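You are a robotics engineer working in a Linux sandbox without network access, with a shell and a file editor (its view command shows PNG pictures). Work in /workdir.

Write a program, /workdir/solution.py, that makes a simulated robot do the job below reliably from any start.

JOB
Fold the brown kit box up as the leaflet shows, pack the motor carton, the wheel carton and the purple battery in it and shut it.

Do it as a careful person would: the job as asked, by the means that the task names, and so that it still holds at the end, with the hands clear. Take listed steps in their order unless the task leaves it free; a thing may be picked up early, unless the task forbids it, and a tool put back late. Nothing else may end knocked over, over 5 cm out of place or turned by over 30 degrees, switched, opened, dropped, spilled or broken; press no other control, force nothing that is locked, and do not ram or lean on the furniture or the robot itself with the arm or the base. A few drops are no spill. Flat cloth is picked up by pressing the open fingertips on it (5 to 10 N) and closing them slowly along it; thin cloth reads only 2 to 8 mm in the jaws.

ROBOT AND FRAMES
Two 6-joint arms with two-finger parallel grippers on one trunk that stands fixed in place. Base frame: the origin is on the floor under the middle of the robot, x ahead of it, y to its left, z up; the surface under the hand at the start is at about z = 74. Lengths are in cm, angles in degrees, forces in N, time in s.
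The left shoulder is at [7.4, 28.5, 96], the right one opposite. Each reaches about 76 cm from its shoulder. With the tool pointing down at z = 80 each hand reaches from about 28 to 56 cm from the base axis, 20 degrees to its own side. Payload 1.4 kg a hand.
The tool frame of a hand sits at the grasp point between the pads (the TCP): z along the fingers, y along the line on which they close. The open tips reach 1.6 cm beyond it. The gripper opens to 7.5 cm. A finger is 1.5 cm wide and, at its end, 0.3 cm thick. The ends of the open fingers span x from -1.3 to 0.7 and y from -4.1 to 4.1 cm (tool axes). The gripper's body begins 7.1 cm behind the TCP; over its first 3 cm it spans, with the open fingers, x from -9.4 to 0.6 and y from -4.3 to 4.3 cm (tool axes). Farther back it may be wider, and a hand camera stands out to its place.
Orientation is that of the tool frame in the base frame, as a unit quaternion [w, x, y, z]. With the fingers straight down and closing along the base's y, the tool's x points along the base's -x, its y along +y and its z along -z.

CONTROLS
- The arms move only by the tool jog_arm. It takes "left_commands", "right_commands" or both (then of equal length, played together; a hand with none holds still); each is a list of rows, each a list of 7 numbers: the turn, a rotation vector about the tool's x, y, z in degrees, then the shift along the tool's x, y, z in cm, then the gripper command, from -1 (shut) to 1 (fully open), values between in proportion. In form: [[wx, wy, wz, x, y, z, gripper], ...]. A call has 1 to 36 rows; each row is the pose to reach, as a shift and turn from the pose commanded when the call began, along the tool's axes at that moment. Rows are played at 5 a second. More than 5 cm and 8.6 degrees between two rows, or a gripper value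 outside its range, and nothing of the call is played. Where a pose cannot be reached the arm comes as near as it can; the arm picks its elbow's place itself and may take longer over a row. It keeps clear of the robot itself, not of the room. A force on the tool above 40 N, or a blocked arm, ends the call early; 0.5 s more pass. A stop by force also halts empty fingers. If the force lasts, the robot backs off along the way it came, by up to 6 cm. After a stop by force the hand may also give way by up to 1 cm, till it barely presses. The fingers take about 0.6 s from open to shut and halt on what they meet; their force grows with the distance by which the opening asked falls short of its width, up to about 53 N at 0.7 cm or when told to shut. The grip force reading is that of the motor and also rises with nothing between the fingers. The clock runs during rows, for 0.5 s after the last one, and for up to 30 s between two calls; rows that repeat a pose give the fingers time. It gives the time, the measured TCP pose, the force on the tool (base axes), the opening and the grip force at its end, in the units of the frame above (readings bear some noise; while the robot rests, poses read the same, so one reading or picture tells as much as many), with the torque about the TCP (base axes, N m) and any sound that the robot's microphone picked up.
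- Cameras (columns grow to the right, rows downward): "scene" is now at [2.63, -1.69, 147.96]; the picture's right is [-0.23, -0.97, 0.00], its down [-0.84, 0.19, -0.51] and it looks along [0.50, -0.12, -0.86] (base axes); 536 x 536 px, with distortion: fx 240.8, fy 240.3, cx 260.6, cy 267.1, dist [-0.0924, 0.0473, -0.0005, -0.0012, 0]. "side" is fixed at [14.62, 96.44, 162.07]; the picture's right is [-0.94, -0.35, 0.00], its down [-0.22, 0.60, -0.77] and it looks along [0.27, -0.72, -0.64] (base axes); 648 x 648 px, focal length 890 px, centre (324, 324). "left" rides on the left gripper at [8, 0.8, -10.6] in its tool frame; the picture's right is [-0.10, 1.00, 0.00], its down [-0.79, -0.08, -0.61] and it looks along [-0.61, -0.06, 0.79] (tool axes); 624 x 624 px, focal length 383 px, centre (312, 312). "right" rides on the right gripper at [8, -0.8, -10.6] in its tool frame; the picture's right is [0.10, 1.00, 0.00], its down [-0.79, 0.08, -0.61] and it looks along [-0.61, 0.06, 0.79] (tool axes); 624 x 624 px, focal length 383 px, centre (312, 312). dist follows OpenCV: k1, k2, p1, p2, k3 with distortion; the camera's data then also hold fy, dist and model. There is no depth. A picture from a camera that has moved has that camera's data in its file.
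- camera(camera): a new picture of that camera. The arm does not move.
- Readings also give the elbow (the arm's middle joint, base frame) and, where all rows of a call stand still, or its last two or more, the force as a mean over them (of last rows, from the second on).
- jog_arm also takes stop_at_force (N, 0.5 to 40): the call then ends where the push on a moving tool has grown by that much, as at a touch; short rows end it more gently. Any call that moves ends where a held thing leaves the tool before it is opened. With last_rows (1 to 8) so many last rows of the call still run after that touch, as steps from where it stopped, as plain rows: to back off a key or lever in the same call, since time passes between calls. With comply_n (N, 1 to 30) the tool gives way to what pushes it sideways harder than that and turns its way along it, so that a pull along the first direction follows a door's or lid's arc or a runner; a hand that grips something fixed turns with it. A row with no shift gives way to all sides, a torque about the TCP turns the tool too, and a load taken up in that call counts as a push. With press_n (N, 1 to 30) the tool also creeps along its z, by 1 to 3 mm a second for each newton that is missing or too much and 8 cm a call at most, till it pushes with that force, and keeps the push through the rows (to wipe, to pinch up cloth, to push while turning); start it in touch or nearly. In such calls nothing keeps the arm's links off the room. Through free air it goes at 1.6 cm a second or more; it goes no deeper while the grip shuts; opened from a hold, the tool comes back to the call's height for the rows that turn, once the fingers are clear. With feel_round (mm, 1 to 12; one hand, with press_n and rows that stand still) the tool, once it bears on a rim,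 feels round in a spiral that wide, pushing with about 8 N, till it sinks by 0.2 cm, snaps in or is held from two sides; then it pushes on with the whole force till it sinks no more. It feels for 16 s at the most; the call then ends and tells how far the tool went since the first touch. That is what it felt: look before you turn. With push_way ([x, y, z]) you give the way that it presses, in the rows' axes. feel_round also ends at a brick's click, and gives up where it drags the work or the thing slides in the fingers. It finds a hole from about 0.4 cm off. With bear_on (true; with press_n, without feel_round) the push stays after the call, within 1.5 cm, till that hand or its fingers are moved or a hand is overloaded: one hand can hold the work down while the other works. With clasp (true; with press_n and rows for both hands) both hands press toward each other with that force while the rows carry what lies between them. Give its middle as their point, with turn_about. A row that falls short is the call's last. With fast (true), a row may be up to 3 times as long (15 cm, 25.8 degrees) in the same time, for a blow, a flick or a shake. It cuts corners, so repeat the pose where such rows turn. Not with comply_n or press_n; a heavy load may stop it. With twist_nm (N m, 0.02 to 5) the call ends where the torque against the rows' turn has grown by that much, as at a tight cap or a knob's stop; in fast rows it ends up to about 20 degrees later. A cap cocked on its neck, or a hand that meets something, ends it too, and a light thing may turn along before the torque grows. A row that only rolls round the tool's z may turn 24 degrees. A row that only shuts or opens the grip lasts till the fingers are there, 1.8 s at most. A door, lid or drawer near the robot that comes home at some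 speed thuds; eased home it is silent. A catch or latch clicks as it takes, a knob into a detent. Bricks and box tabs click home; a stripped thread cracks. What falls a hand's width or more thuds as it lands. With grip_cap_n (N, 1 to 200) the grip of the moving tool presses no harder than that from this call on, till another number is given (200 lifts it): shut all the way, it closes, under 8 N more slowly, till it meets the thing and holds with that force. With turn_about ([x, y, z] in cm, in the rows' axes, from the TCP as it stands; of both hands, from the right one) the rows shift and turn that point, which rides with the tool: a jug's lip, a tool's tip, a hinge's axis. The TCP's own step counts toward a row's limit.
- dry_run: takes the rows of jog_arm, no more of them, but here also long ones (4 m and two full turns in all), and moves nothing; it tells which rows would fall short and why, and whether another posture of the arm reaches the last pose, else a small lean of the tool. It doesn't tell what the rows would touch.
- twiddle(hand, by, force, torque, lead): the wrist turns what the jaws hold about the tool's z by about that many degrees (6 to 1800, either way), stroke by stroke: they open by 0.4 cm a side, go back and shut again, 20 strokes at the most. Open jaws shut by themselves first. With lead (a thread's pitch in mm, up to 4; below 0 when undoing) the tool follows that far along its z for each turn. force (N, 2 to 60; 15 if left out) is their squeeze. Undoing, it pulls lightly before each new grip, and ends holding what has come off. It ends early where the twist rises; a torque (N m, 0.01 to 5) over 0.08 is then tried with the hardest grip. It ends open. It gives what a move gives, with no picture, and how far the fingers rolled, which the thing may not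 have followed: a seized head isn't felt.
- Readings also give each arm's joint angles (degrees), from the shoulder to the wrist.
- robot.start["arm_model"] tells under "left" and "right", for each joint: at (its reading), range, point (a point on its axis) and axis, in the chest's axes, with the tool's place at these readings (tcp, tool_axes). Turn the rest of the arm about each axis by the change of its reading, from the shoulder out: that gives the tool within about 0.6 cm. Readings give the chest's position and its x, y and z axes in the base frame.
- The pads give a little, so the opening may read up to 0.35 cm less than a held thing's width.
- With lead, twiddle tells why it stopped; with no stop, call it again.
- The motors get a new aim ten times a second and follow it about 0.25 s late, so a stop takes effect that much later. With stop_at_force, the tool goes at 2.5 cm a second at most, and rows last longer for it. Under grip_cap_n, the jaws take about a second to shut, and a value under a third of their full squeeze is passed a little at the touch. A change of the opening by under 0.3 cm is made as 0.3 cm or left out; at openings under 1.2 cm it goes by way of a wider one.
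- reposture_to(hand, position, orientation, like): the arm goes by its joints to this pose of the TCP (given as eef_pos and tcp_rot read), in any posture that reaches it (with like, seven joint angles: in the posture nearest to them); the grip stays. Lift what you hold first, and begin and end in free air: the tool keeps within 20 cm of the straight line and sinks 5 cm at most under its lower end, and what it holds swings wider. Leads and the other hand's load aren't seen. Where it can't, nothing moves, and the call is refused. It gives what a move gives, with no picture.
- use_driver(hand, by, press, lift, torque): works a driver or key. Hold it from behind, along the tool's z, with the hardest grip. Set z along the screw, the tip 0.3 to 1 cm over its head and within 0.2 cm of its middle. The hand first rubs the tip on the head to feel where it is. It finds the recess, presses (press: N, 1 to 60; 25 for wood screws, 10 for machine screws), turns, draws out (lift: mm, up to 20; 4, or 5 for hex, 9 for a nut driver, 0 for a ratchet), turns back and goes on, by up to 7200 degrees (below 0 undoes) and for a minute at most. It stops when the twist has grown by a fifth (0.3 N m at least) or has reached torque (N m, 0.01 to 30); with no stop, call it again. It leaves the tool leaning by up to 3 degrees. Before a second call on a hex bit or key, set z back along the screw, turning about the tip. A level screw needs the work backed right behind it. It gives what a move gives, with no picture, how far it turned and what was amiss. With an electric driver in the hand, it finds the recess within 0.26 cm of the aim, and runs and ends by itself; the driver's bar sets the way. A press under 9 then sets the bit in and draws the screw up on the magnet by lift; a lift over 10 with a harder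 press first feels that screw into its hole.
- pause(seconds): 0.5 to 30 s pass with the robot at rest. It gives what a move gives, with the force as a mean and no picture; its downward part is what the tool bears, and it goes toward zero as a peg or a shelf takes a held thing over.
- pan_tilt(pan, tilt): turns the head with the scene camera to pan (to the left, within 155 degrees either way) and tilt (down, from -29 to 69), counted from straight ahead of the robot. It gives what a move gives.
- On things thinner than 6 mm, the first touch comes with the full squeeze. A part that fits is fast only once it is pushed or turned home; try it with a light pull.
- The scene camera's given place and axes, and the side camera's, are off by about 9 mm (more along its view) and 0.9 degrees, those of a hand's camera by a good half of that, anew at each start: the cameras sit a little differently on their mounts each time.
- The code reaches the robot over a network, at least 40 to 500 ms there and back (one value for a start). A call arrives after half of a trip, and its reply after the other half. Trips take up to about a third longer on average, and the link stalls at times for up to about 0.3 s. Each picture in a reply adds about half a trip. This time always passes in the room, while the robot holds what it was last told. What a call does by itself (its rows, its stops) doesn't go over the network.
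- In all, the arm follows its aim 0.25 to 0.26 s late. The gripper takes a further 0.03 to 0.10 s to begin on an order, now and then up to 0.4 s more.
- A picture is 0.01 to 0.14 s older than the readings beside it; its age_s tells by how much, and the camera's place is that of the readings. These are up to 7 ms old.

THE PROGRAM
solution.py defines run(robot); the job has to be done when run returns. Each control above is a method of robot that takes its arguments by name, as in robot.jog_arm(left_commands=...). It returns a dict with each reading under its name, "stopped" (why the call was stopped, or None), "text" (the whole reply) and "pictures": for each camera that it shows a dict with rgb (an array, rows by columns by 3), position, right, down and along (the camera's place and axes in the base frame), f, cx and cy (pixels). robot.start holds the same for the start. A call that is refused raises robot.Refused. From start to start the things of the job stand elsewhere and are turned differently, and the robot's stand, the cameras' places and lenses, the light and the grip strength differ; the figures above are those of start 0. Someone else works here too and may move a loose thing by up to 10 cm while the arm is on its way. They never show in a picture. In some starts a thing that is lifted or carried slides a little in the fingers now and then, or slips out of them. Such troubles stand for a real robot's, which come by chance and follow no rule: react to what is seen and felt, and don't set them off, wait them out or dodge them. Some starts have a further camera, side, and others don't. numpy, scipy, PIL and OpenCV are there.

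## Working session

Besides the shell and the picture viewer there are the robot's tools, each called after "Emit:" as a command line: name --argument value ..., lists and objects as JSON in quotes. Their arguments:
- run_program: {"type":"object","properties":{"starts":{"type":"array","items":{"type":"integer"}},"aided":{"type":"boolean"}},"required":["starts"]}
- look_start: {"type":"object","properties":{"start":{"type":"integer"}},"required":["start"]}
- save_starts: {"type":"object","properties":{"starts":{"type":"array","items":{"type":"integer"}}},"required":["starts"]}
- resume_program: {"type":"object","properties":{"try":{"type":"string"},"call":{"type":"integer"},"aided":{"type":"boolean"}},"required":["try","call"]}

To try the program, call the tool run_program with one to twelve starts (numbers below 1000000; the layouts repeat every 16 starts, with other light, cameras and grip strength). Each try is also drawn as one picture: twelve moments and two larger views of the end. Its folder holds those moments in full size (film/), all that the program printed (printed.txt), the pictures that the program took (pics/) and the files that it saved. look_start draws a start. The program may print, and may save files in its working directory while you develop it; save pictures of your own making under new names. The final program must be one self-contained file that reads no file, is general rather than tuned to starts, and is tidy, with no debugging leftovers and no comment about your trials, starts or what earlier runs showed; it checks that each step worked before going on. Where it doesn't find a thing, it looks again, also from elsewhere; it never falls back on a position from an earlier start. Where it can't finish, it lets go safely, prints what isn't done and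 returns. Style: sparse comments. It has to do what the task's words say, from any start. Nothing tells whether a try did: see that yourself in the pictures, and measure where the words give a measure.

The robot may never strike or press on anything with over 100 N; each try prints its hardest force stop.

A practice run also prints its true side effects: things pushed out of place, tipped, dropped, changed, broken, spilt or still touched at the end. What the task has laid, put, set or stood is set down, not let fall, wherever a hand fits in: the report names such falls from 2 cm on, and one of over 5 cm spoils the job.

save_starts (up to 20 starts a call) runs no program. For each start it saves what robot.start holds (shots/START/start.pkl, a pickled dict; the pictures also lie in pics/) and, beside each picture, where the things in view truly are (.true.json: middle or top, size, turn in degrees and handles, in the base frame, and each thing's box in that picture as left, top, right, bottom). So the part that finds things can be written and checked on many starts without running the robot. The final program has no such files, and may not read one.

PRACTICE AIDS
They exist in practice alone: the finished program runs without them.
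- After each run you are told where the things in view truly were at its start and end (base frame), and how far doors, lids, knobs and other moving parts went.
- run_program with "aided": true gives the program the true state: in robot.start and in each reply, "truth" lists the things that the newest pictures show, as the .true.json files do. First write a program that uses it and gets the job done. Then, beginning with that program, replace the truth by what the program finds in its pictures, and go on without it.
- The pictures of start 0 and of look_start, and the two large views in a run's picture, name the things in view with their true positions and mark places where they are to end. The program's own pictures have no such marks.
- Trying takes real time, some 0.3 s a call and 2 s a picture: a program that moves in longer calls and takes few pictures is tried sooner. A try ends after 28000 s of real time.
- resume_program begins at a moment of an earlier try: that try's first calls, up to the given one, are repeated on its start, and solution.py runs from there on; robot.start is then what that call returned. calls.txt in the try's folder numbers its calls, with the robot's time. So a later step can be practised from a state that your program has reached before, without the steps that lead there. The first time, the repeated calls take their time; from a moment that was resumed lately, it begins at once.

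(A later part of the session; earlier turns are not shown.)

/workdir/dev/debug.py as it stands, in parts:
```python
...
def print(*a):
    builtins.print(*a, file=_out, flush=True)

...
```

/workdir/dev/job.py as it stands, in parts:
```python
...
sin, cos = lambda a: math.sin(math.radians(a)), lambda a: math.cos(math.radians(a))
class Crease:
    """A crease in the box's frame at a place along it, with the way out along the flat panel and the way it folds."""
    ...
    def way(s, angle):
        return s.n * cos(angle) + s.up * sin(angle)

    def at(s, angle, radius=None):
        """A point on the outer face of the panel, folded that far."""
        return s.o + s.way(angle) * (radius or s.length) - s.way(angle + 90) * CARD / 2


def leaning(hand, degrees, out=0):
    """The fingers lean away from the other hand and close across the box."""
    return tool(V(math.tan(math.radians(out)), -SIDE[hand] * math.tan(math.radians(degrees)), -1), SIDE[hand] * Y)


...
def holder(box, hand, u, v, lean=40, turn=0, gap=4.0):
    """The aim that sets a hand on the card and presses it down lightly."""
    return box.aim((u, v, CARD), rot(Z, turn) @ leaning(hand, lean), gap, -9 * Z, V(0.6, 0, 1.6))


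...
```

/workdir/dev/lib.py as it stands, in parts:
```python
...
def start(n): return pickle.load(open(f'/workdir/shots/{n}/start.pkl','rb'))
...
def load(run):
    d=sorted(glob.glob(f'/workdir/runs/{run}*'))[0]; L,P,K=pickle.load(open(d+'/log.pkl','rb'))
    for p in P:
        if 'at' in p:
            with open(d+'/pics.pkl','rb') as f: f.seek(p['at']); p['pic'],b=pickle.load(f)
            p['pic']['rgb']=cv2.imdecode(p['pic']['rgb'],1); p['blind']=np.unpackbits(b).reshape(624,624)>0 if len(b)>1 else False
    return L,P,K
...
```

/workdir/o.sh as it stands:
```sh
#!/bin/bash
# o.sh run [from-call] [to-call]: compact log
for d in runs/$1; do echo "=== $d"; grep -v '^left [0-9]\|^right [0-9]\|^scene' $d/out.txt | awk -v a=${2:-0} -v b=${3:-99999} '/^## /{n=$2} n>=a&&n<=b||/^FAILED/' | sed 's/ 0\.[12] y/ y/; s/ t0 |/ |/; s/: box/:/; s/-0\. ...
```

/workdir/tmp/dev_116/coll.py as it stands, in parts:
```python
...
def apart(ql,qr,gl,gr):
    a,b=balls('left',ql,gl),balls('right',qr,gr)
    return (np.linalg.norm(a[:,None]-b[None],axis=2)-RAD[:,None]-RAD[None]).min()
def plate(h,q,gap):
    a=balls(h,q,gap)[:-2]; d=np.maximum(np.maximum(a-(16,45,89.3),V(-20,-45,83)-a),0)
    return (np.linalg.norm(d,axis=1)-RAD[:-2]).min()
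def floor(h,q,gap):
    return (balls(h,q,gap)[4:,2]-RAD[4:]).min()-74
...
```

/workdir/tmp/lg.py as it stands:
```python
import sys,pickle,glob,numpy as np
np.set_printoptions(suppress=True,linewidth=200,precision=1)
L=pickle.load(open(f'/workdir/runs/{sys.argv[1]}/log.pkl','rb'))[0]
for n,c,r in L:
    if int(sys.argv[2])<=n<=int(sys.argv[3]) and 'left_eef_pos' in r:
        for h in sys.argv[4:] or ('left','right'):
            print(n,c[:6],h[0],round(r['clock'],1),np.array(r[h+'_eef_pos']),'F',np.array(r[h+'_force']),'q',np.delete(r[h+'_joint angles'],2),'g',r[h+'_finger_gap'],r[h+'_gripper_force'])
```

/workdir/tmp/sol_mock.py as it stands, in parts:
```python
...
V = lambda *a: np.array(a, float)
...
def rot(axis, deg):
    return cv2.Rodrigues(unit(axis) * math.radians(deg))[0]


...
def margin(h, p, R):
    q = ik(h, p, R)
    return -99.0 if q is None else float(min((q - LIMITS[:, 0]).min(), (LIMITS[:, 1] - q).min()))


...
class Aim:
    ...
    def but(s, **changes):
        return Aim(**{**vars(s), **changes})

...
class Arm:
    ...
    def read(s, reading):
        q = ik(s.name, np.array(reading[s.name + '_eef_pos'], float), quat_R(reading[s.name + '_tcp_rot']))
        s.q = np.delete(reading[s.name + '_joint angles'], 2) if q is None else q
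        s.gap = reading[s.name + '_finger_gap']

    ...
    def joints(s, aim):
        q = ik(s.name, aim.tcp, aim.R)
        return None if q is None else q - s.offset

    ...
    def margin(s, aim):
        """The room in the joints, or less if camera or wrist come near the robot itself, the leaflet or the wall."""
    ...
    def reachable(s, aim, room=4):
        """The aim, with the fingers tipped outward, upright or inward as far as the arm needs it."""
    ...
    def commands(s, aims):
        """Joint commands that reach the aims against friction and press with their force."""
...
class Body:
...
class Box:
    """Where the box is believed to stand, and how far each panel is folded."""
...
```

```bash
cd /workdir && cat dev/sight.py
```

```text
PARKED = {'left': Aim((27, 42, 98), DOWN, OPEN), 'right': Aim((27, -32, 98), DOWN, OPEN)}


class Box:
    """Where the box is believed to stand, and how far each panel is folded."""
    def __init__(s, *place):
        s.angles, s.tries, s.shoves = {n: 0.0 for n in NAMES[1:]}, collections.Counter(), 0
        s.move(*place)

    def move(s, x, y, yaw, tilt=0.0):
        """The tilt is about the front wall's foot."""
        s.place, s.tilt, s.R = V(x, y, yaw), tilt, rot(Z, yaw) @ rot(X, tilt)
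        s.o = V(x, y, TABLE) + (s.R - rot(Z, yaw)) @ V(0, 8.8, 0)

    def moved(s, *place):
        other = Box(*place)
        other.angles, other.tries, other.shoves = dict(s.angles), s.tries, s.shoves
        return other

    def way_to(s, goal):
        here = V(*s.place, s.tilt)
        return [s.moved(*(here + (V(*goal, 0)[:4] - here) * t)) for t in np.linspace(0, 1, 6)[1:]]

    def folded(s, angles):
        other = s.moved(*s.place, s.tilt)
        other.angles.update(angles)
        return other

    def outline(s):
        return placed(s.angles)[2] @ s.R.T + s.o

    def at(s, *uvw):
        return s.o + s.R @ np.ravel(uvw)

    def local(s, p):
        return (p - s.o) @ s.R

    def aim(s, p, R, gap=0.0, F=(0, 0, 0), at=TIP):
        return Aim(s.at(p), s.R @ R, gap, s.R @ F, at)


def off(box, goal, reach, turn):
    d = box.place - goal[:3]
    return np.hypot(*d[:2]) > reach or abs((d[2] + 180) % 360 - 180) > turn


def fit_blank(view, guesses, spread, sigmas):
    """The camera's pose over the flat blank: score, pose, and the information on shifts and turns about a point ahead of it."""
    best = None
    ahead = view.R[:, 2] * 15
    for x, y, yaw in guesses:
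        B = rot(Z, yaw)
        pivot, arm, R = B.T @ (view.p + ahead - (x, y, TABLE)), -B.T @ ahead, B.T @ view.R
        state = lambda d: ([(pivot + d[:3] + turned(d[3:]) @ arm, turned(d[3:]) @ R)], {})
        d, info, _, (score,) = refine([view], state, np.zeros(6), spread, sigmas)
        if best is None or score.sum() > best[0].sum():
            best = score, state(d)[0][0], info
    return best if len(best[0]) > 50 and best[0].mean() > 0.85 else None


def find_blank(body):
    """The flat blank as the scene camera places it, the view, and that camera's pose in the blank's frame."""
    for pan, tilt in ((None, None), (10, 55), (-10, 62), (25, 62)):
        if pan is not None:
            body.call('pan_tilt', pan=pan, tilt=tilt)
        view = body.view('scene')
        guesses = search(view, V(42, 8, TABLE), 26, np.arange(-180, 180, 2), 3)
        fit = fit_blank(view, guesses, V(3, 3, 1, 0.7, 0.7, 3), (2, 1.5, 1, 1))
        if fit:
            p, R = fit[1]
            yaw = rotvec(view.R @ R.T)[2]
            aside = rot(Z, yaw) @ (p - R[:, 2] * p[2] / R[2, 2])
            return Box(*(view.ground(view.K[:2, 2], TABLE) - aside)[:2], yaw), view, fit[1]
    raise Trouble('the flat box was not found')


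def fingertips(arm, views):
    """The ends of the open fingers in the picture and on the tool. The hand is dark in every view, and is masked from now on."""
    red = np.max([cv2.GaussianBlur(v.rgb[..., 0].astype(np.float32), (0, 0), 0.5) for v in views], 0)
    arm.blind = cv2.dilate((red < 0.58 * np.median(red[:len(red) // 3])).astype(np.uint8), np.ones((11, 11))) > 0
    ends, found = np.array([(0.5, s * (OPEN / 2 + 0.15), 1.55) for s in (-1, 1)]), []
    for corner in views[0].project(ends, views[0].eye).astype(int) - 40:
        w = cv2.resize(red[corner[1]:corner[1] + 90, corner[0]:corner[0] + 80], None, fx=4, fy=4, interpolation=cv2.INTER_CUBIC)
        dark = w < (np.percentile(w[200:], 5) + np.median(w[:200])) / 2
        labels = cv2.connectedComponents(cv2.morphologyEx(dark.astype(np.uint8), cv2.MORPH_OPEN, np.ones((9, 9))))[1]
        ys, xs = np.nonzero(labels == np.bincount(labels[-1], minlength=2)[1:].argmax() + 1)
        if not len(ys):
            raise Trouble('a fingertip does not show in its camera')
        found.append(corner + V(xs[ys < ys.min() + 16].mean() + 0.5, ys.min()) / 4 - 0.5)
    return np.array(found), ends


def survey_poses(arm, box, count):
    """Poses over the blank that differ widely in their joints, the first looking straight down."""
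    poses = []
    for v, out, across, roll in itertools.product((-6, 8), (0.1, 0.5, 0.9), (-0.5, 0, 0.5), (-90, -45, 0, 45, 90)):
        target = box.at(0, v, 0)
        radial = unit(target - (6, 30 * SIDE[arm.name], TABLE))
        R = tool(radial * out + np.cross(Z, radial) * across - Z, rot(Z, roll) @ -radial)
        aim = Aim(target - R[:, 2] * 11 / math.sqrt(-R[2, 2]) - R[:, 0] * 2, R, OPEN)
        parts = aim.p + np.array([(8, 0, -12), (-9, 0, -12), (0, 0, -20)]) @ R.T
        if arm.free(aim, 12) and parts[:, 0].min() > 24 and parts[:, 2].min() > TABLE + 10:
            poses.append((aim, arm.joints(aim), (R @ V(-0.3, 0, 0.95))[2]))
    if len(poses) < count:
        raise Trouble(f'the box is out of the {arm.name} hand\'s reach')
    chosen = [min(poses, key=lambda p: p[2])]
    while len(chosen) < count:
        chosen.append(max(poses, key=lambda p: min(np.linalg.norm((p[1] - c[1]) * (2, 2, 2, 1, 1, 0.6)) for c in chosen)))
    return [c[0] for c in chosen]


def adjust(body, box, rough, sightings, tips):
    """Fits the joints' errors, the cameras' mounts and the blank's place to all that was seen."""
    def misses(x):
        B, out = rot(Z, x[2]), [(x[:3] - rough) / (1.5, 1.5, 0.9)]
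        for h, errors in zip(HANDS, x[3:].reshape(2, 12)):
            out.append(errors / np.repeat([3.5, 0.5, 0.5], [6, 3, 3]))
            for view, (p, R), weight in sightings[h]:
                P, C = view.arm.camera(view.q, view.eye, errors[:6], errors[6:])
                P, C = B.T @ (P - (*x[:2], TABLE)), B.T @ C
                out.append(weight @ np.r_[P + 15 * C[:, 2] - p - 15 * R[:, 2], rotvec(C @ R.T)])
            if h in tips:
                view, pixels, ends = tips[h]
                out.append((view.project(ends, (view.eye[0] + errors[6:9], turned(errors[9:]) @ view.eye[1])) - pixels).ravel())
        return np.concatenate(out)
    x = np.concatenate([box.place] + [np.r_[a.offset, a.mount] for a in body.arm.values()])
    x = least_squares(misses, x, loss='soft_l1', f_scale=2.0, x_scale='jac', max_nfev=30).x
    box.move(*x[:3])
    for arm, errors in zip(body.arm.values(), x[3:].reshape(2, 12)):
        arm.offset, arm.mount = errors[:6], errors[6:]
        arm.aim = Aim(*fk(arm.name, arm.sent - arm.way * arm.slack + arm.sag + arm.offset), arm.aim.gap, at=np.zeros(3)).on(TIP)
    return misses(x)


def calibrate(body, box):
    rough, sightings, tips = box.place, {h: [] for h in HANDS}, {}
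    for h, arm in body.arm.items():
        views = []
        for aim in survey_poses(arm, box, 10):
            body.swing(**{h: aim})
            view = body.view(h)
            views.append(view)
            fit = fit_blank(view, [box.place], V(1, 1, 1, 2, 2, 2), (6, 4, 3, 2, 1.5, 1)) if sightings[h] else None
            fit = fit or fit_blank(view, search(view, box.o, 7, box.place[2] + np.arange(-12, 13, 1.5), 4), V(3, 3, 3, 6, 6, 3), (10, 8, 6, 4, 3, 2, 1.5, 1, 1))
            if fit:
                noise = np.linalg.inv(fit[2] + 1e-3 * np.eye(6)) + np.diag(np.repeat([0.12, 0.3], 3) ** 2)
                sightings[h].append((view, fit[1], np.linalg.cholesky(np.linalg.inv(noise)).T))
                if len(sightings[h]) >= 6:
                    tips[h] = (view, *fingertips(arm, views))
                m = adjust(body, box, rough, sightings, tips)
                print(h, len(fit[0]), round(fit[0].mean(), 2), 'rms', np.sqrt((m ** 2).mean()).round(2), arm.offset.round(1), arm.mount.round(2), box.place.round(2))  #DEV
            else: print(h, 'missed')  #DEV
            if h in tips:
                break
        else:
            raise Trouble(f'the {h} camera did not make out the flat box')
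        body.swing(**{h: PARKED[h]})


class Table:
    """The x of the table's near edge and of the leaflet's foot, the y of its right end, and the places that other things cover."""
    ys = np.arange(-62, 66, 0.5)

    def __init__(s, view, box):
        P = np.stack(np.broadcast_arrays(*np.meshgrid(np.arange(12, 80, 0.5), s.ys), TABLE), -1)
        red, blue = (view.sample(view.rgb[..., k].astype(np.float32), view.project(P)) + 8 for k in (0, 2))
        warm = 1 - blue / red
        usual = lambda a: np.median(a[(abs(P[..., 0] - box.o[0]) < 8) & (warm > 0.25)])
        wood = (warm > 0.7 * usual(warm)) & (red > 0.4 * usual(red))
        uncovered = (abs(box.local(P)[..., :2] - (0, 7.4)) > (15.5, 28)).any(-1) & (P[..., 1] > -42)
        rise = np.maximum(cv2.filter2D(red - blue, -1, V(-1, -1, 0, 1, 1)[None]), 0) * uncovered
        lines = itertools.product(np.arange(12, 56, 0.5), np.arange(-0.16, 0.161, 0.01))
        column, _ = max(lines, key=lambda l: rise[np.arange(len(s.ys)), np.round(l[0] + l[1] * (s.ys - 12)).astype(int)].sum())
        s.edge = max(P[0, 0, 0] + column / 2, STAND[0] + 6)
        bare = ((warm > 0.85 * usual(warm)) & wood & (P[..., 0] > s.edge)).sum(1) > 12
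        s.end = s.ys[s.ys < -38][~bare[s.ys < -38]].max(initial=-62)
        beside = (P[..., 0] > s.edge + 1) & (abs(P[..., 1] - 5) < 41) & (abs(box.local(P)[..., :2] - (0, 7.4)) > (12, 25)).any(-1)
        solid = lambda mask: cv2.morphologyEx((mask & beside).astype(np.uint8), cv2.MORPH_OPEN, np.ones((3, 3))) > 0
        white = solid((warm < 0.7 * usual(warm)) & (blue > 1.3 * usual(blue)) & (P[..., 0] > 44))
        s.things = P[solid(warm < 0.1) | white][:, :2]
        labels = cv2.connectedComponents(white.astype(np.uint8))[1]
        leaflet = labels == np.bincount(labels[white], minlength=2)[1:].argmax() + 1
        s.foot = cv2.erode(np.where(leaflet, P[..., 0], 200).min(1), np.ones((17, 1))).ravel()

    def clearance(s, points):
        """How far the points keep from a wall at the table's end and from the leaflet, which leans back and is 27 cm high."""
        x, y, z = (points - TABLE * Z).T
        return np.minimum(np.maximum((np.interp(y, s.ys, s.foot) - x) * 0.88 + z * 0.47, z - 27), y - s.end + 3)

    def gap(s, place, low, high):
        """How far the things keep from a rectangle in the frame of a box at that place; below zero if they reach into it."""
        q = (s.things - place[:2]) @ rot(Z, place[2])[:2, :2]
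        return np.maximum(low - q, q - high).max(1).min(initial=9)

    def spot(s, box, x, y, near, low, high):
        """The place closest to (x, y) that lies `near` behind the edge and has the rectangle free; None if the box stands about as well."""
        def cost(p, spare=0.0):
            short = np.maximum(V(s.edge + near - p[0], -s.gap(p, low, high)) + spare, 0)
            return ((p[0] - x) / 3) ** 2 + ((p[1] - y) / 3.5) ** 2 + (((p[2] + 180) % 360 - 180) / 5) ** 2 + (short * (short + 1.5)).sum()
        best = min((V(a, b, 0) for a in np.arange(32, 46.1, 0.5) for b in np.arange(4, 19.1, 0.5)), key=lambda p: cost(p, 0.6))
        return best if cost(box.place) > cost(best) + 1.5 + 1.5 * box.shoves ** 2 else None


def survey(body):
    """Finds the blank and draws it to where it will be folded; there it serves to calibrate the arms and the cameras."""
    for h in HANDS:
        body.settle(h, PARKED[h])
    for _ in range(12):
        box, view, _ = find_blank(body)
        body.use(Table(view, box))
        before, goal = box.place, tray_place(body, box)
        print('scene', before, goal)  #DEV
        try:
            if goal is not None and off(box, goal, 3, 9):
                drag(body, box, goal)
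            else:
                calibrate(body, box)
                again, view, (p, R) = find_blank(body)
                if not off(again, before, 0.8, 1.5):
                    body.head = view.p, view.R = box.at(p), box.R @ R
                    body.use(Table(view, box))
                    return box
        except Trouble as why:
            print(f'survey: {why}')
            body.recover()
        body.swing(**PARKED)
    raise Trouble('the flat box could not be brought into reach and measured')
```

```bash
cd /workdir && cat dev/lib.py | head -40; cat > tmp/t1.py <<'EOF'
import sys; sys.path.insert(0,'/workdir/dev')
import runpy, pickle, os, itertools
os.chdir('/workdir/tmp')
S=''.join(open(f'/workdir/dev/{m}.py').read() for m in ('kin','model','see','body','sight','look','item','job','pack','main'))
exec(S)
import coll
st=pickle.load(open('/workdir/shots/8/start.pkl','rb'))
class R: start=st
body=Body(R)
def case(x,y,u,v,lean,turn,llean=32):
    box=Box(x,y,0); along=2.9
    c, gap = Crease(box, 'right side', 8.33, 4.55), 5.0
    R = rot(c.t, -8) @ leaning('left', llean)
    pad = V(0.6, np.sign(R[:, 1] @ c.n) * gap / 2, 1.6)
    def aim(wall, ear, inward, across, below=0.0):
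        edge = c.at(wall) + along * (Y * cos(ear) + c.way(wall + 90) * sin(ear))
        return box.aim(edge - below * Z, R, gap, c.way(wall + 90) * across - c.way(wall) * inward, pad)
    hold = holder(box, 'right', u, v, lean, turn)
    aims=[aim(0, 0, 8, -5)]+[aim(wall, ear, 9.5, 2.2, 0.5) for wall, ear in ((6, 20), (12, 32), (20, 42), (30, 45), (45, 45))]
    held = [hold.but(F=-18 * Z - a.F * (0.6, 0.6, 0)) for a in aims]
    L,Rr=body.arm['left'],body.arm['right']
    ql=L.commands(aims); qr=Rr.commands(held)
    return np.array([coll.apart(a[0],b[0],5,4) for a,b in zip(ql,qr)]).round(1), round(min(coll.plate('right',b[0],4) for b in qr),1), round(Rr.margin(hold),1), round(coll.floor('right',Rr.joints(Rr.reachable(hold)),4),1)
for x,y in ((38.5,12),(35,12),(32.5,12.5),(32.5,9)):
    print(x,y,case(x,y,-6.5,10.2,35,-40))
for opt in itertools.product((-6.5,-4),(10.2,7),(35,45),(-40,-25,-55)):
    try: print(opt,case(32.5,12.5,*opt))
    except Trouble as e: print(opt,e)
for ll in (25,40,48): print(ll,case(32.5,12.5,-6.5,10.2,35,-40,ll))
EOF
python3 tmp/t1.py
```

```text
import sys; sys.path.insert(0,'/workdir/dev')
import sys,pickle,json,glob,os,time
for _f in ('kin','model','see','body','sight','look','item','job'): exec(open(f'/workdir/dev/{_f}.py').read())
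note_item=note_look=lambda *a: None
np.set_printoptions(suppress=True,linewidth=200,precision=2)
def draw(view,pose,angles,scores=None,edges=None,k=1):
    im=cv2.resize(view.rgb[...,::-1],None,fx=k,fy=k,interpolation=cv2.INTER_CUBIC).copy()
    e=Edges(view,pose,angles,2); sc=e.score(np.zeros(len(e.ids)))
    for p,s in zip(e.uv,sc): cv2.circle(im,(int((p[0]+.5)*k*8-4),int((p[1]+.5)*k*8-4)),10,(0,255,0) if s>0.3 else (0,0,255) if s<-0.3 else (0,255,255),-1,cv2.LINE_AA,3)
    return im
def grid(ims,cols,sz=None,out='/workdir/tmp/a.png'):
    ims=[cv2.resize(i,(sz,sz),interpolation=cv2.INTER_AREA) if sz else i for i in ims]
    while len(ims)%cols: ims.append(ims[0]*0)
    cv2.imwrite(out,np.vstack([np.hstack(ims[i:i+cols]) for i in range(0,len(ims),cols)]))
def start(n): return pickle.load(open(f'/workdir/shots/{n}/start.pkl','rb'))
def truth(n):
    return {t['name'].replace('brown kit box ',''):t for f in glob.glob(f'/workdir/shots/{n}/pics/*.true.json') for t in json.load(open(f))['things']}
def truebox(T): t=T['brown kit box']; return Box(*t['centre'][:2],t['yaw'])
def loadpic(f):
    d=json.load(open(f.replace('.png','.json'))); d['rgb']=cv2.imread(f)[...,::-1].copy(); return d
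def fill(T):
    """True angles of all panels, with parents derived from their children."""
    t=T['brown kit box']; tilt=t['tilt'] if t['tilt']>1.5 else 0
    c,s=math.cos(math.radians(tilt)),math.sin(math.radians(tilt))
    b=Box(*(V(*t['centre'])+rot(Z,t['yaw'])@V(0,8.8*(1-c)+0.15*s,0))[:2],t['yaw'],tilt); A={}
    for n in NAMES[1:]:
        if n in T and 'now' in T[n]: A[n]=T[n]['now']
    for side,sg in (('left',-1),('right',1)):
        for e in (' front ear',' back ear'):
            if side+' side' not in A and side+e in T:
                q=b.local(V(*T[side+e]['pivot'])); a=V(*T[side+e]['axis'])@b.R; a*=np.sign(a[0]*(q[0]-sg*9.15)+a[2]*(q[2]-0.15))
                A[side+' side']=math.degrees(math.atan2(a[2],sg*a[0]))
    return b,A
def load(run):
    d=sorted(glob.glob(f'/workdir/runs/{run}*'))[0]; L,P,K=pickle.load(open(d+'/log.pkl','rb'))
    for p in P:
        if 'at' in p:
            with open(d+'/pics.pkl','rb') as f: f.seek(p['at']); p['pic'],b=pickle.load(f)
            p['pic']['rgb']=cv2.imdecode(p['pic']['rgb'],1); p['blind']=np.unpackbits(b).reshape(624,624)>0 if len(b)>1 else False
    return L,P,K
38.5 12 (array([7.8, 5.8, 4.7, 3.9, 3.9, 3.6]), np.float64(5.1), np.float64(17.8), np.float64(3.4))
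35 12 (array([6.9, 5.4, 4.7, 3.8, 3.4, 3.6]), np.float64(1.9), np.float64(3.8), np.float64(3.6))
32.5 12.5 (array([ 1.9,  0.6, -0.1, -0.7, -1.1, -0.9]), np.float64(3.6), np.float64(-6.2), np.float64(5.2))
32.5 9 (array([ 2.3,  1.2,  0.5, -0.2, -0.6, -0.5]), np.float64(2.8), np.float64(-6.2), np.float64(5.2))
(-6.5, 10.2, 35, -40) (array([ 1.9,  0.6, -0.1, -0.7, -1.1, -0.9]), np.float64(3.6), np.float64(-6.2), np.float64(5.2))
(-6.5, 10.2, 35, -25) (array([6.2, 4.6, 4. , 3.3, 2.8, 3. ]), np.float64(0.9), np.float64(5.5), np.float64(3.4))
(-6.5, 10.2, 35, -55) (array([-0.4, -1.9, -2.6, -3.3, -3.5, -3.4]), np.float64(3.1), np.float64(-12.0), np.float64(5.4))
(-6.5, 10.2, 45, -40) (array([3.3, 2.8, 2.3, 1.8, 1.6, 1.7]), np.float64(4.0), np.float64(-8.4), np.float64(4.4))
(-6.5, 10.2, 45, -25) (array([9.8, 8.4, 7.7, 7.1, 6.7, 7. ]), np.float64(-1.3), np.float64(4.1), np.float64(1.0))
(-6.5, 10.2, 45, -55) (array([3.4, 2. , 1.4, 0.8, 0.4, 0.5]), np.float64(2.9), np.float64(-12.0), np.float64(5.2))
(-6.5, 7, 35, -40) (array([3.7, 2.6, 2.3, 1.9, 1.5, 1.4]), np.float64(2.8), np.float64(-6.2), np.float64(5.2))
(-6.5, 7, 35, -25) (array([7.8, 6.9, 6.2, 5.6, 5.2, 5.3]), np.float64(0.9), np.float64(5.5), np.float64(3.4))
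(-6.5, 7, 35, -55) (array([ 1.2,  0.2, -0.1, -0.4, -0.6, -0.8]), np.float64(2.4), np.float64(-12.0), np.float64(5.4))
(-6.5, 7, 45, -40) (array([5.7, 4.7, 4.3, 4. , 3.7, 3.6]), np.float64(3.1), np.float64(-8.4), np.float64(4.4))
(-6.5, 7, 45, -25) (array([11.7, 11. , 10.4,  9.8,  9.5,  9.8]), np.float64(-1.6), np.float64(4.1), np.float64(1.0))
(-6.5, 7, 45, -55) (array([5.2, 4.2, 3.8, 3.4, 3. , 2.9]), np.float64(2.0), np.float64(-12.0), np.float64(5.2))
(-4, 10.2, 35, -40) (array([4.7, 3.1, 2.4, 1.8, 1.3, 1.5]), np.float64(2.0), np.float64(3.8), np.float64(3.6))
(-4, 10.2, 35, -25) (array([3.8, 2.7, 2.1, 1.5, 1.1, 1.2]), np.float64(3.1), np.float64(15.5), np.float64(3.4))
(-4, 10.2, 35, -55) (array([ 0.5, -1. , -1.7, -2.4, -2.8, -2.7]), np.float64(3.8), np.float64(-5.5), np.float64(5.5))
(-4, 10.2, 45, -40) (array([8.1, 6.6, 5.9, 5.2, 4.8, 5. ]), np.float64(-0.6), np.float64(1.6), np.float64(2.2))
(-4, 10.2, 45, -25) (array([7.2, 6.4, 5.8, 5.2, 4.9, 5.2]), np.float64(1.1), np.float64(14.1), np.float64(1.0))
(-4, 10.2, 45, -55) (array([ 1.1,  0.4, -0.2, -0.7, -0.9, -0.8]), np.float64(4.0), np.float64(-8.3), np.float64(5.2))
(-4, 7, 35, -40) (array([6.3, 5.4, 4.7, 4.1, 3.7, 3.9]), np.float64(1.9), np.float64(3.8), np.float64(3.6))
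(-4, 7, 35, -25) (array([5.8, 4.9, 4.5, 4.1, 3.7, 3.6]), np.float64(3.0), np.float64(15.5), np.float64(3.4))
(-4, 7, 35, -55) (array([2.2, 1.1, 0.8, 0.5, 0.2, 0. ]), np.float64(3.0), np.float64(-5.5), np.float64(5.5))
(-4, 7, 45, -40) (array([10.5,  9.6,  8.9,  8.3,  8. ,  8.3]), np.float64(-1.1), np.float64(1.6), np.float64(2.2))
(-4, 7, 45, -25) (array([10. ,  9.4,  9.1,  8.6,  8.4,  8.3]), np.float64(0.6), np.float64(14.1), np.float64(1.0))
(-4, 7, 45, -55) (array([3.3, 2.3, 2. , 1.6, 1.4, 1.3]), np.float64(3.2), np.float64(-8.3), np.float64(5.2))
25 (array([ 1.3,  0.2, -0.5, -1.2, -1.6, -1.5]), np.float64(3.6), np.float64(-6.2), np.float64(5.2))
40 (array([ 2.7,  1.3,  0.6, -0. , -0.4, -0.2]), np.float64(3.6), np.float64(-6.2), np.float64(5.2))
48 (array([3.8, 2.1, 1.4, 0.8, 0.4, 0.8]), np.float64(3.6), np.float64(-6.2), np.float64(5.2))
```

```bash
cd /workdir && python3 - <<'EOF'
s=open('tmp/t1.py').read()
s=s[:s.index('for x,y in')]+'''
for x in (31,32,33,34,35,36,37,38.5,41):
    for lean,turn in ((35,np.interp(x,(32,38),(-20,-40))),(38,np.interp(x,(32,38),(-20,-40))),(38,np.interp(x,(32,38),(-15,-35)))):
        r=case(x,12,-6.5,10.2,lean,turn); print(x,lean,round(turn),r[0].min(),*r[1:],end='   |   ')
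    print()
'''
open('tmp/t1.py','w').write(s)
EOF
python3 tmp/t1.py
```

```text
31 35 -20 2.7 0.0 3.8 3.5   |   31 38 -20 3.8 -0.6 3.4 2.8   |   31 38 -15 3.5 -0.0 7.9 2.7   |   
32 35 -20 2.7 0.9 7.8 3.4   |   32 38 -20 3.8 0.3 7.4 2.7   |   32 38 -15 3.5 0.8 11.9 2.7   |   
33 35 -23 2.9 1.5 8.9 3.4   |   33 38 -23 3.9 0.8 8.5 2.7   |   33 38 -18 3.7 1.4 12.9 2.7   |   
34 35 -27 3.0 2.1 10.1 3.4   |   34 38 -27 4.0 1.4 9.6 2.7   |   34 38 -22 3.8 1.9 13.9 2.7   |   
35 35 -30 3.2 2.7 11.4 3.4   |   35 38 -30 4.2 2.0 10.8 2.7   |   35 38 -25 4.1 2.5 15.0 2.7   |   
36 35 -33 3.4 3.3 12.8 3.4   |   36 38 -33 4.4 2.6 12.1 2.7   |   36 38 -28 4.3 3.0 16.2 2.7   |   
37 35 -37 3.5 4.0 14.3 3.4   |   37 38 -37 4.5 3.2 13.5 2.7   |   37 38 -32 4.4 3.6 17.5 2.7   |   
38.5 35 -40 3.6 5.1 17.8 3.4   |   38.5 38 -40 4.6 4.3 17.1 2.7   |   38.5 38 -35 4.5 4.7 20.8 2.7   |   
41 35 -40 3.6 7.4 26.9 3.4   |   41 38 -40 4.7 6.6 27.1 2.7   |   41 38 -35 4.6 7.0 30.8 2.7   |   
```

```bash
cd /workdir && grep -h 'left the tool' runs/132_start*/out.txt | head -2 | cut -c1-250; N=12 W=220 ./o.sh 132_start3 145 170; python3 tmp/lg.py 132_start3 153 158 right; sed -n '154,157p' runs/132_start3/calls.txt | cut -c1-900; grep -n 'ear:' runs/132_start{6,11,12}/out.txt | head -6 | cut -c1-200
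```

```text
   !! 214 stopped in row 17 (right hand): the held thing left the tool; the commanded pose is now the measured one
   !! 216 stopped in row 4 (right hand): the held thing left the tool; the commanded pose is now the measured one
=== runs/132_start3
## 147 fold front ear right
[153 475s] pinched: -0.5 0.1 y-1 | BW 4 LS 89 LFE 92 LBE -14 RS 82 RFE -17 RBE -3 | l 9.1,5.6,2.2 e -0.4,0.1,-0.2 F 0,-0,-2 g 0.2/52
   !! 156 stopped in row 3 (right hand): the force on the tool passed its limit at 40 N (the readings are from after the stop)
fold front ear right: stopped in row 3 (right hand): the force on the tool passed its limit at 40 N (the readings are from after the stop)
[167 495s] look q 1.54 at [38.4  8.9  2. ] moved [-0.5  0.1 -0.9] LS 88 LFE 91 LBE -13 RS 81 RFE -14
## 167 bend side right
[173 513s] pinched: -0.1 0.1 y0 | BW 4 LS 88 LFE 91 RS 88 RFE -13 RBE -3 | l 9.3,2.3,2.5 e 0.1,-0.2,0 F 0,0,-2 g 0.2/52
[174 518s] over 150: -0.4 0.3 y-1 | BW 4 LS 88 LFE 91 LBE -14 RS 147 RFE -22 RBE -20 | l 7.0,2.4,1.5 e -0.2,-0.1,0.2 F 1,0,-5 g 0.3/51
[175 550s] held: -0.4 0.3 y-1 | BW 4 LS 88 LFE 91 LBE -13 RS 150 RFE -36 RBE -37 | l 6.9,2.4,1.4 e -0.2,-0.1,0.1 F 1,0,-5 g 0.2/52
[185 566s] look q 1.56 at [38.9  8.9  2.2] moved [ 0.5 -0.   0.2] LS 88 LFE 91 LBE -13 RS 88 RFE -18
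153 jog_ar r 474.7 [ 32.1 -13.6  95.9] F [4.3 3.1 0.8] q [ 38.5   7.  101.7  62.8  91.6 -42.1] g 7.5 0.0
154 jog_ar r 478.1 [53.7 -0.8 84.8] F [2.7 2.1 1.2] q [ 26.4  61.7  43.1  57.5  60.2 -61.7] g 0.0 35.9
155 jog_ar r 480.3 [53.1 -1.1 77.9] F [-0.8  0.2  2.4] q [ 26.5  64.8  52.7  46.2  60.1 -61.9] g 0.0 35.1
156 jog_ar r 481.8 [52.2 -1.4 76.7] F [-7.4 -1.8  0.6] q [ 26.5  64.3  56.2  44.4  60.  -61.9] g 0.0 0.0
157 jog_ar r 484.0 [52.8 -4.4 80.9] F [ 7.6  3.8 -0.1] q [ 23.4  59.2  56.2  51.1  60.  -64.8] g 1.5 0.1
158 repost r 485.2 [52.6 -4.5 80.8] F [8.  3.1 0.3] q [ 23.4  59.2  56.3  51.7  60.  -65.1] g 1.5 0.0
154 478.1 s jog_arm
155 480.3 s jog_arm
156 481.8 s jog_arm
157 484.0 s jog_arm
runs/132_start6/out.txt:20:[38 119s] ear: box 0.0 0.0 0.1 y0 t0 | RBE 15 | l 13.0,10.2,3.3 e -0.3,0.0,-0.7 F 0,-0,0 g 5.0/0
runs/132_start6/out.txt:53:[174 535s] ear: box -0.1 0.4 0.1 y1 t0 | BW 5 LS 82 LFE 170 LBE -17 RS 87 RFE -19 | r -8.5,-4.4,2.1 e -0.8,0.0,-0.1 F -0,0,-1 g 0.0/42
runs/132_start6/out.txt:57:[194 578s] ear: box -0.5 0.3 0.2 y-1 t0 | BW 5 LS 89 LFE 91 RS 81 RFE 172 RBE -4 | r 8.4,-4.5,2.8 e 0.7,-0.2,0.6 F 1,1,-1 g 0.0/42
runs/132_start6/out.txt:76:[259 760s] ear: box 0.2 -0.1 0.1 y1 t0 | BW 3 LBE 170 | l -7.7,4.8,1.7 e -0.5,0.4,-0.3 F -1,-2,-3 g 0.0/42
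runs/132_start6/out.txt:77:[263 773s] ear: box -1.2 -0.5 0.1 y3 t0 | BW 4 LBE 91 | l 9.1,4.5,2.8 e 1.8,0.1,0.7 F -0,-0,1 g 0.0/42
runs/132_start6/out.txt:81:[281 832s] ear: box 0.0 0.3 0.1 y-1 t0 | LBE 91 RBE 172 | l 7.9,4.7,2.6 e 0.6,0.2,0.6 F 1,-1,-2 g 0.0/39
```

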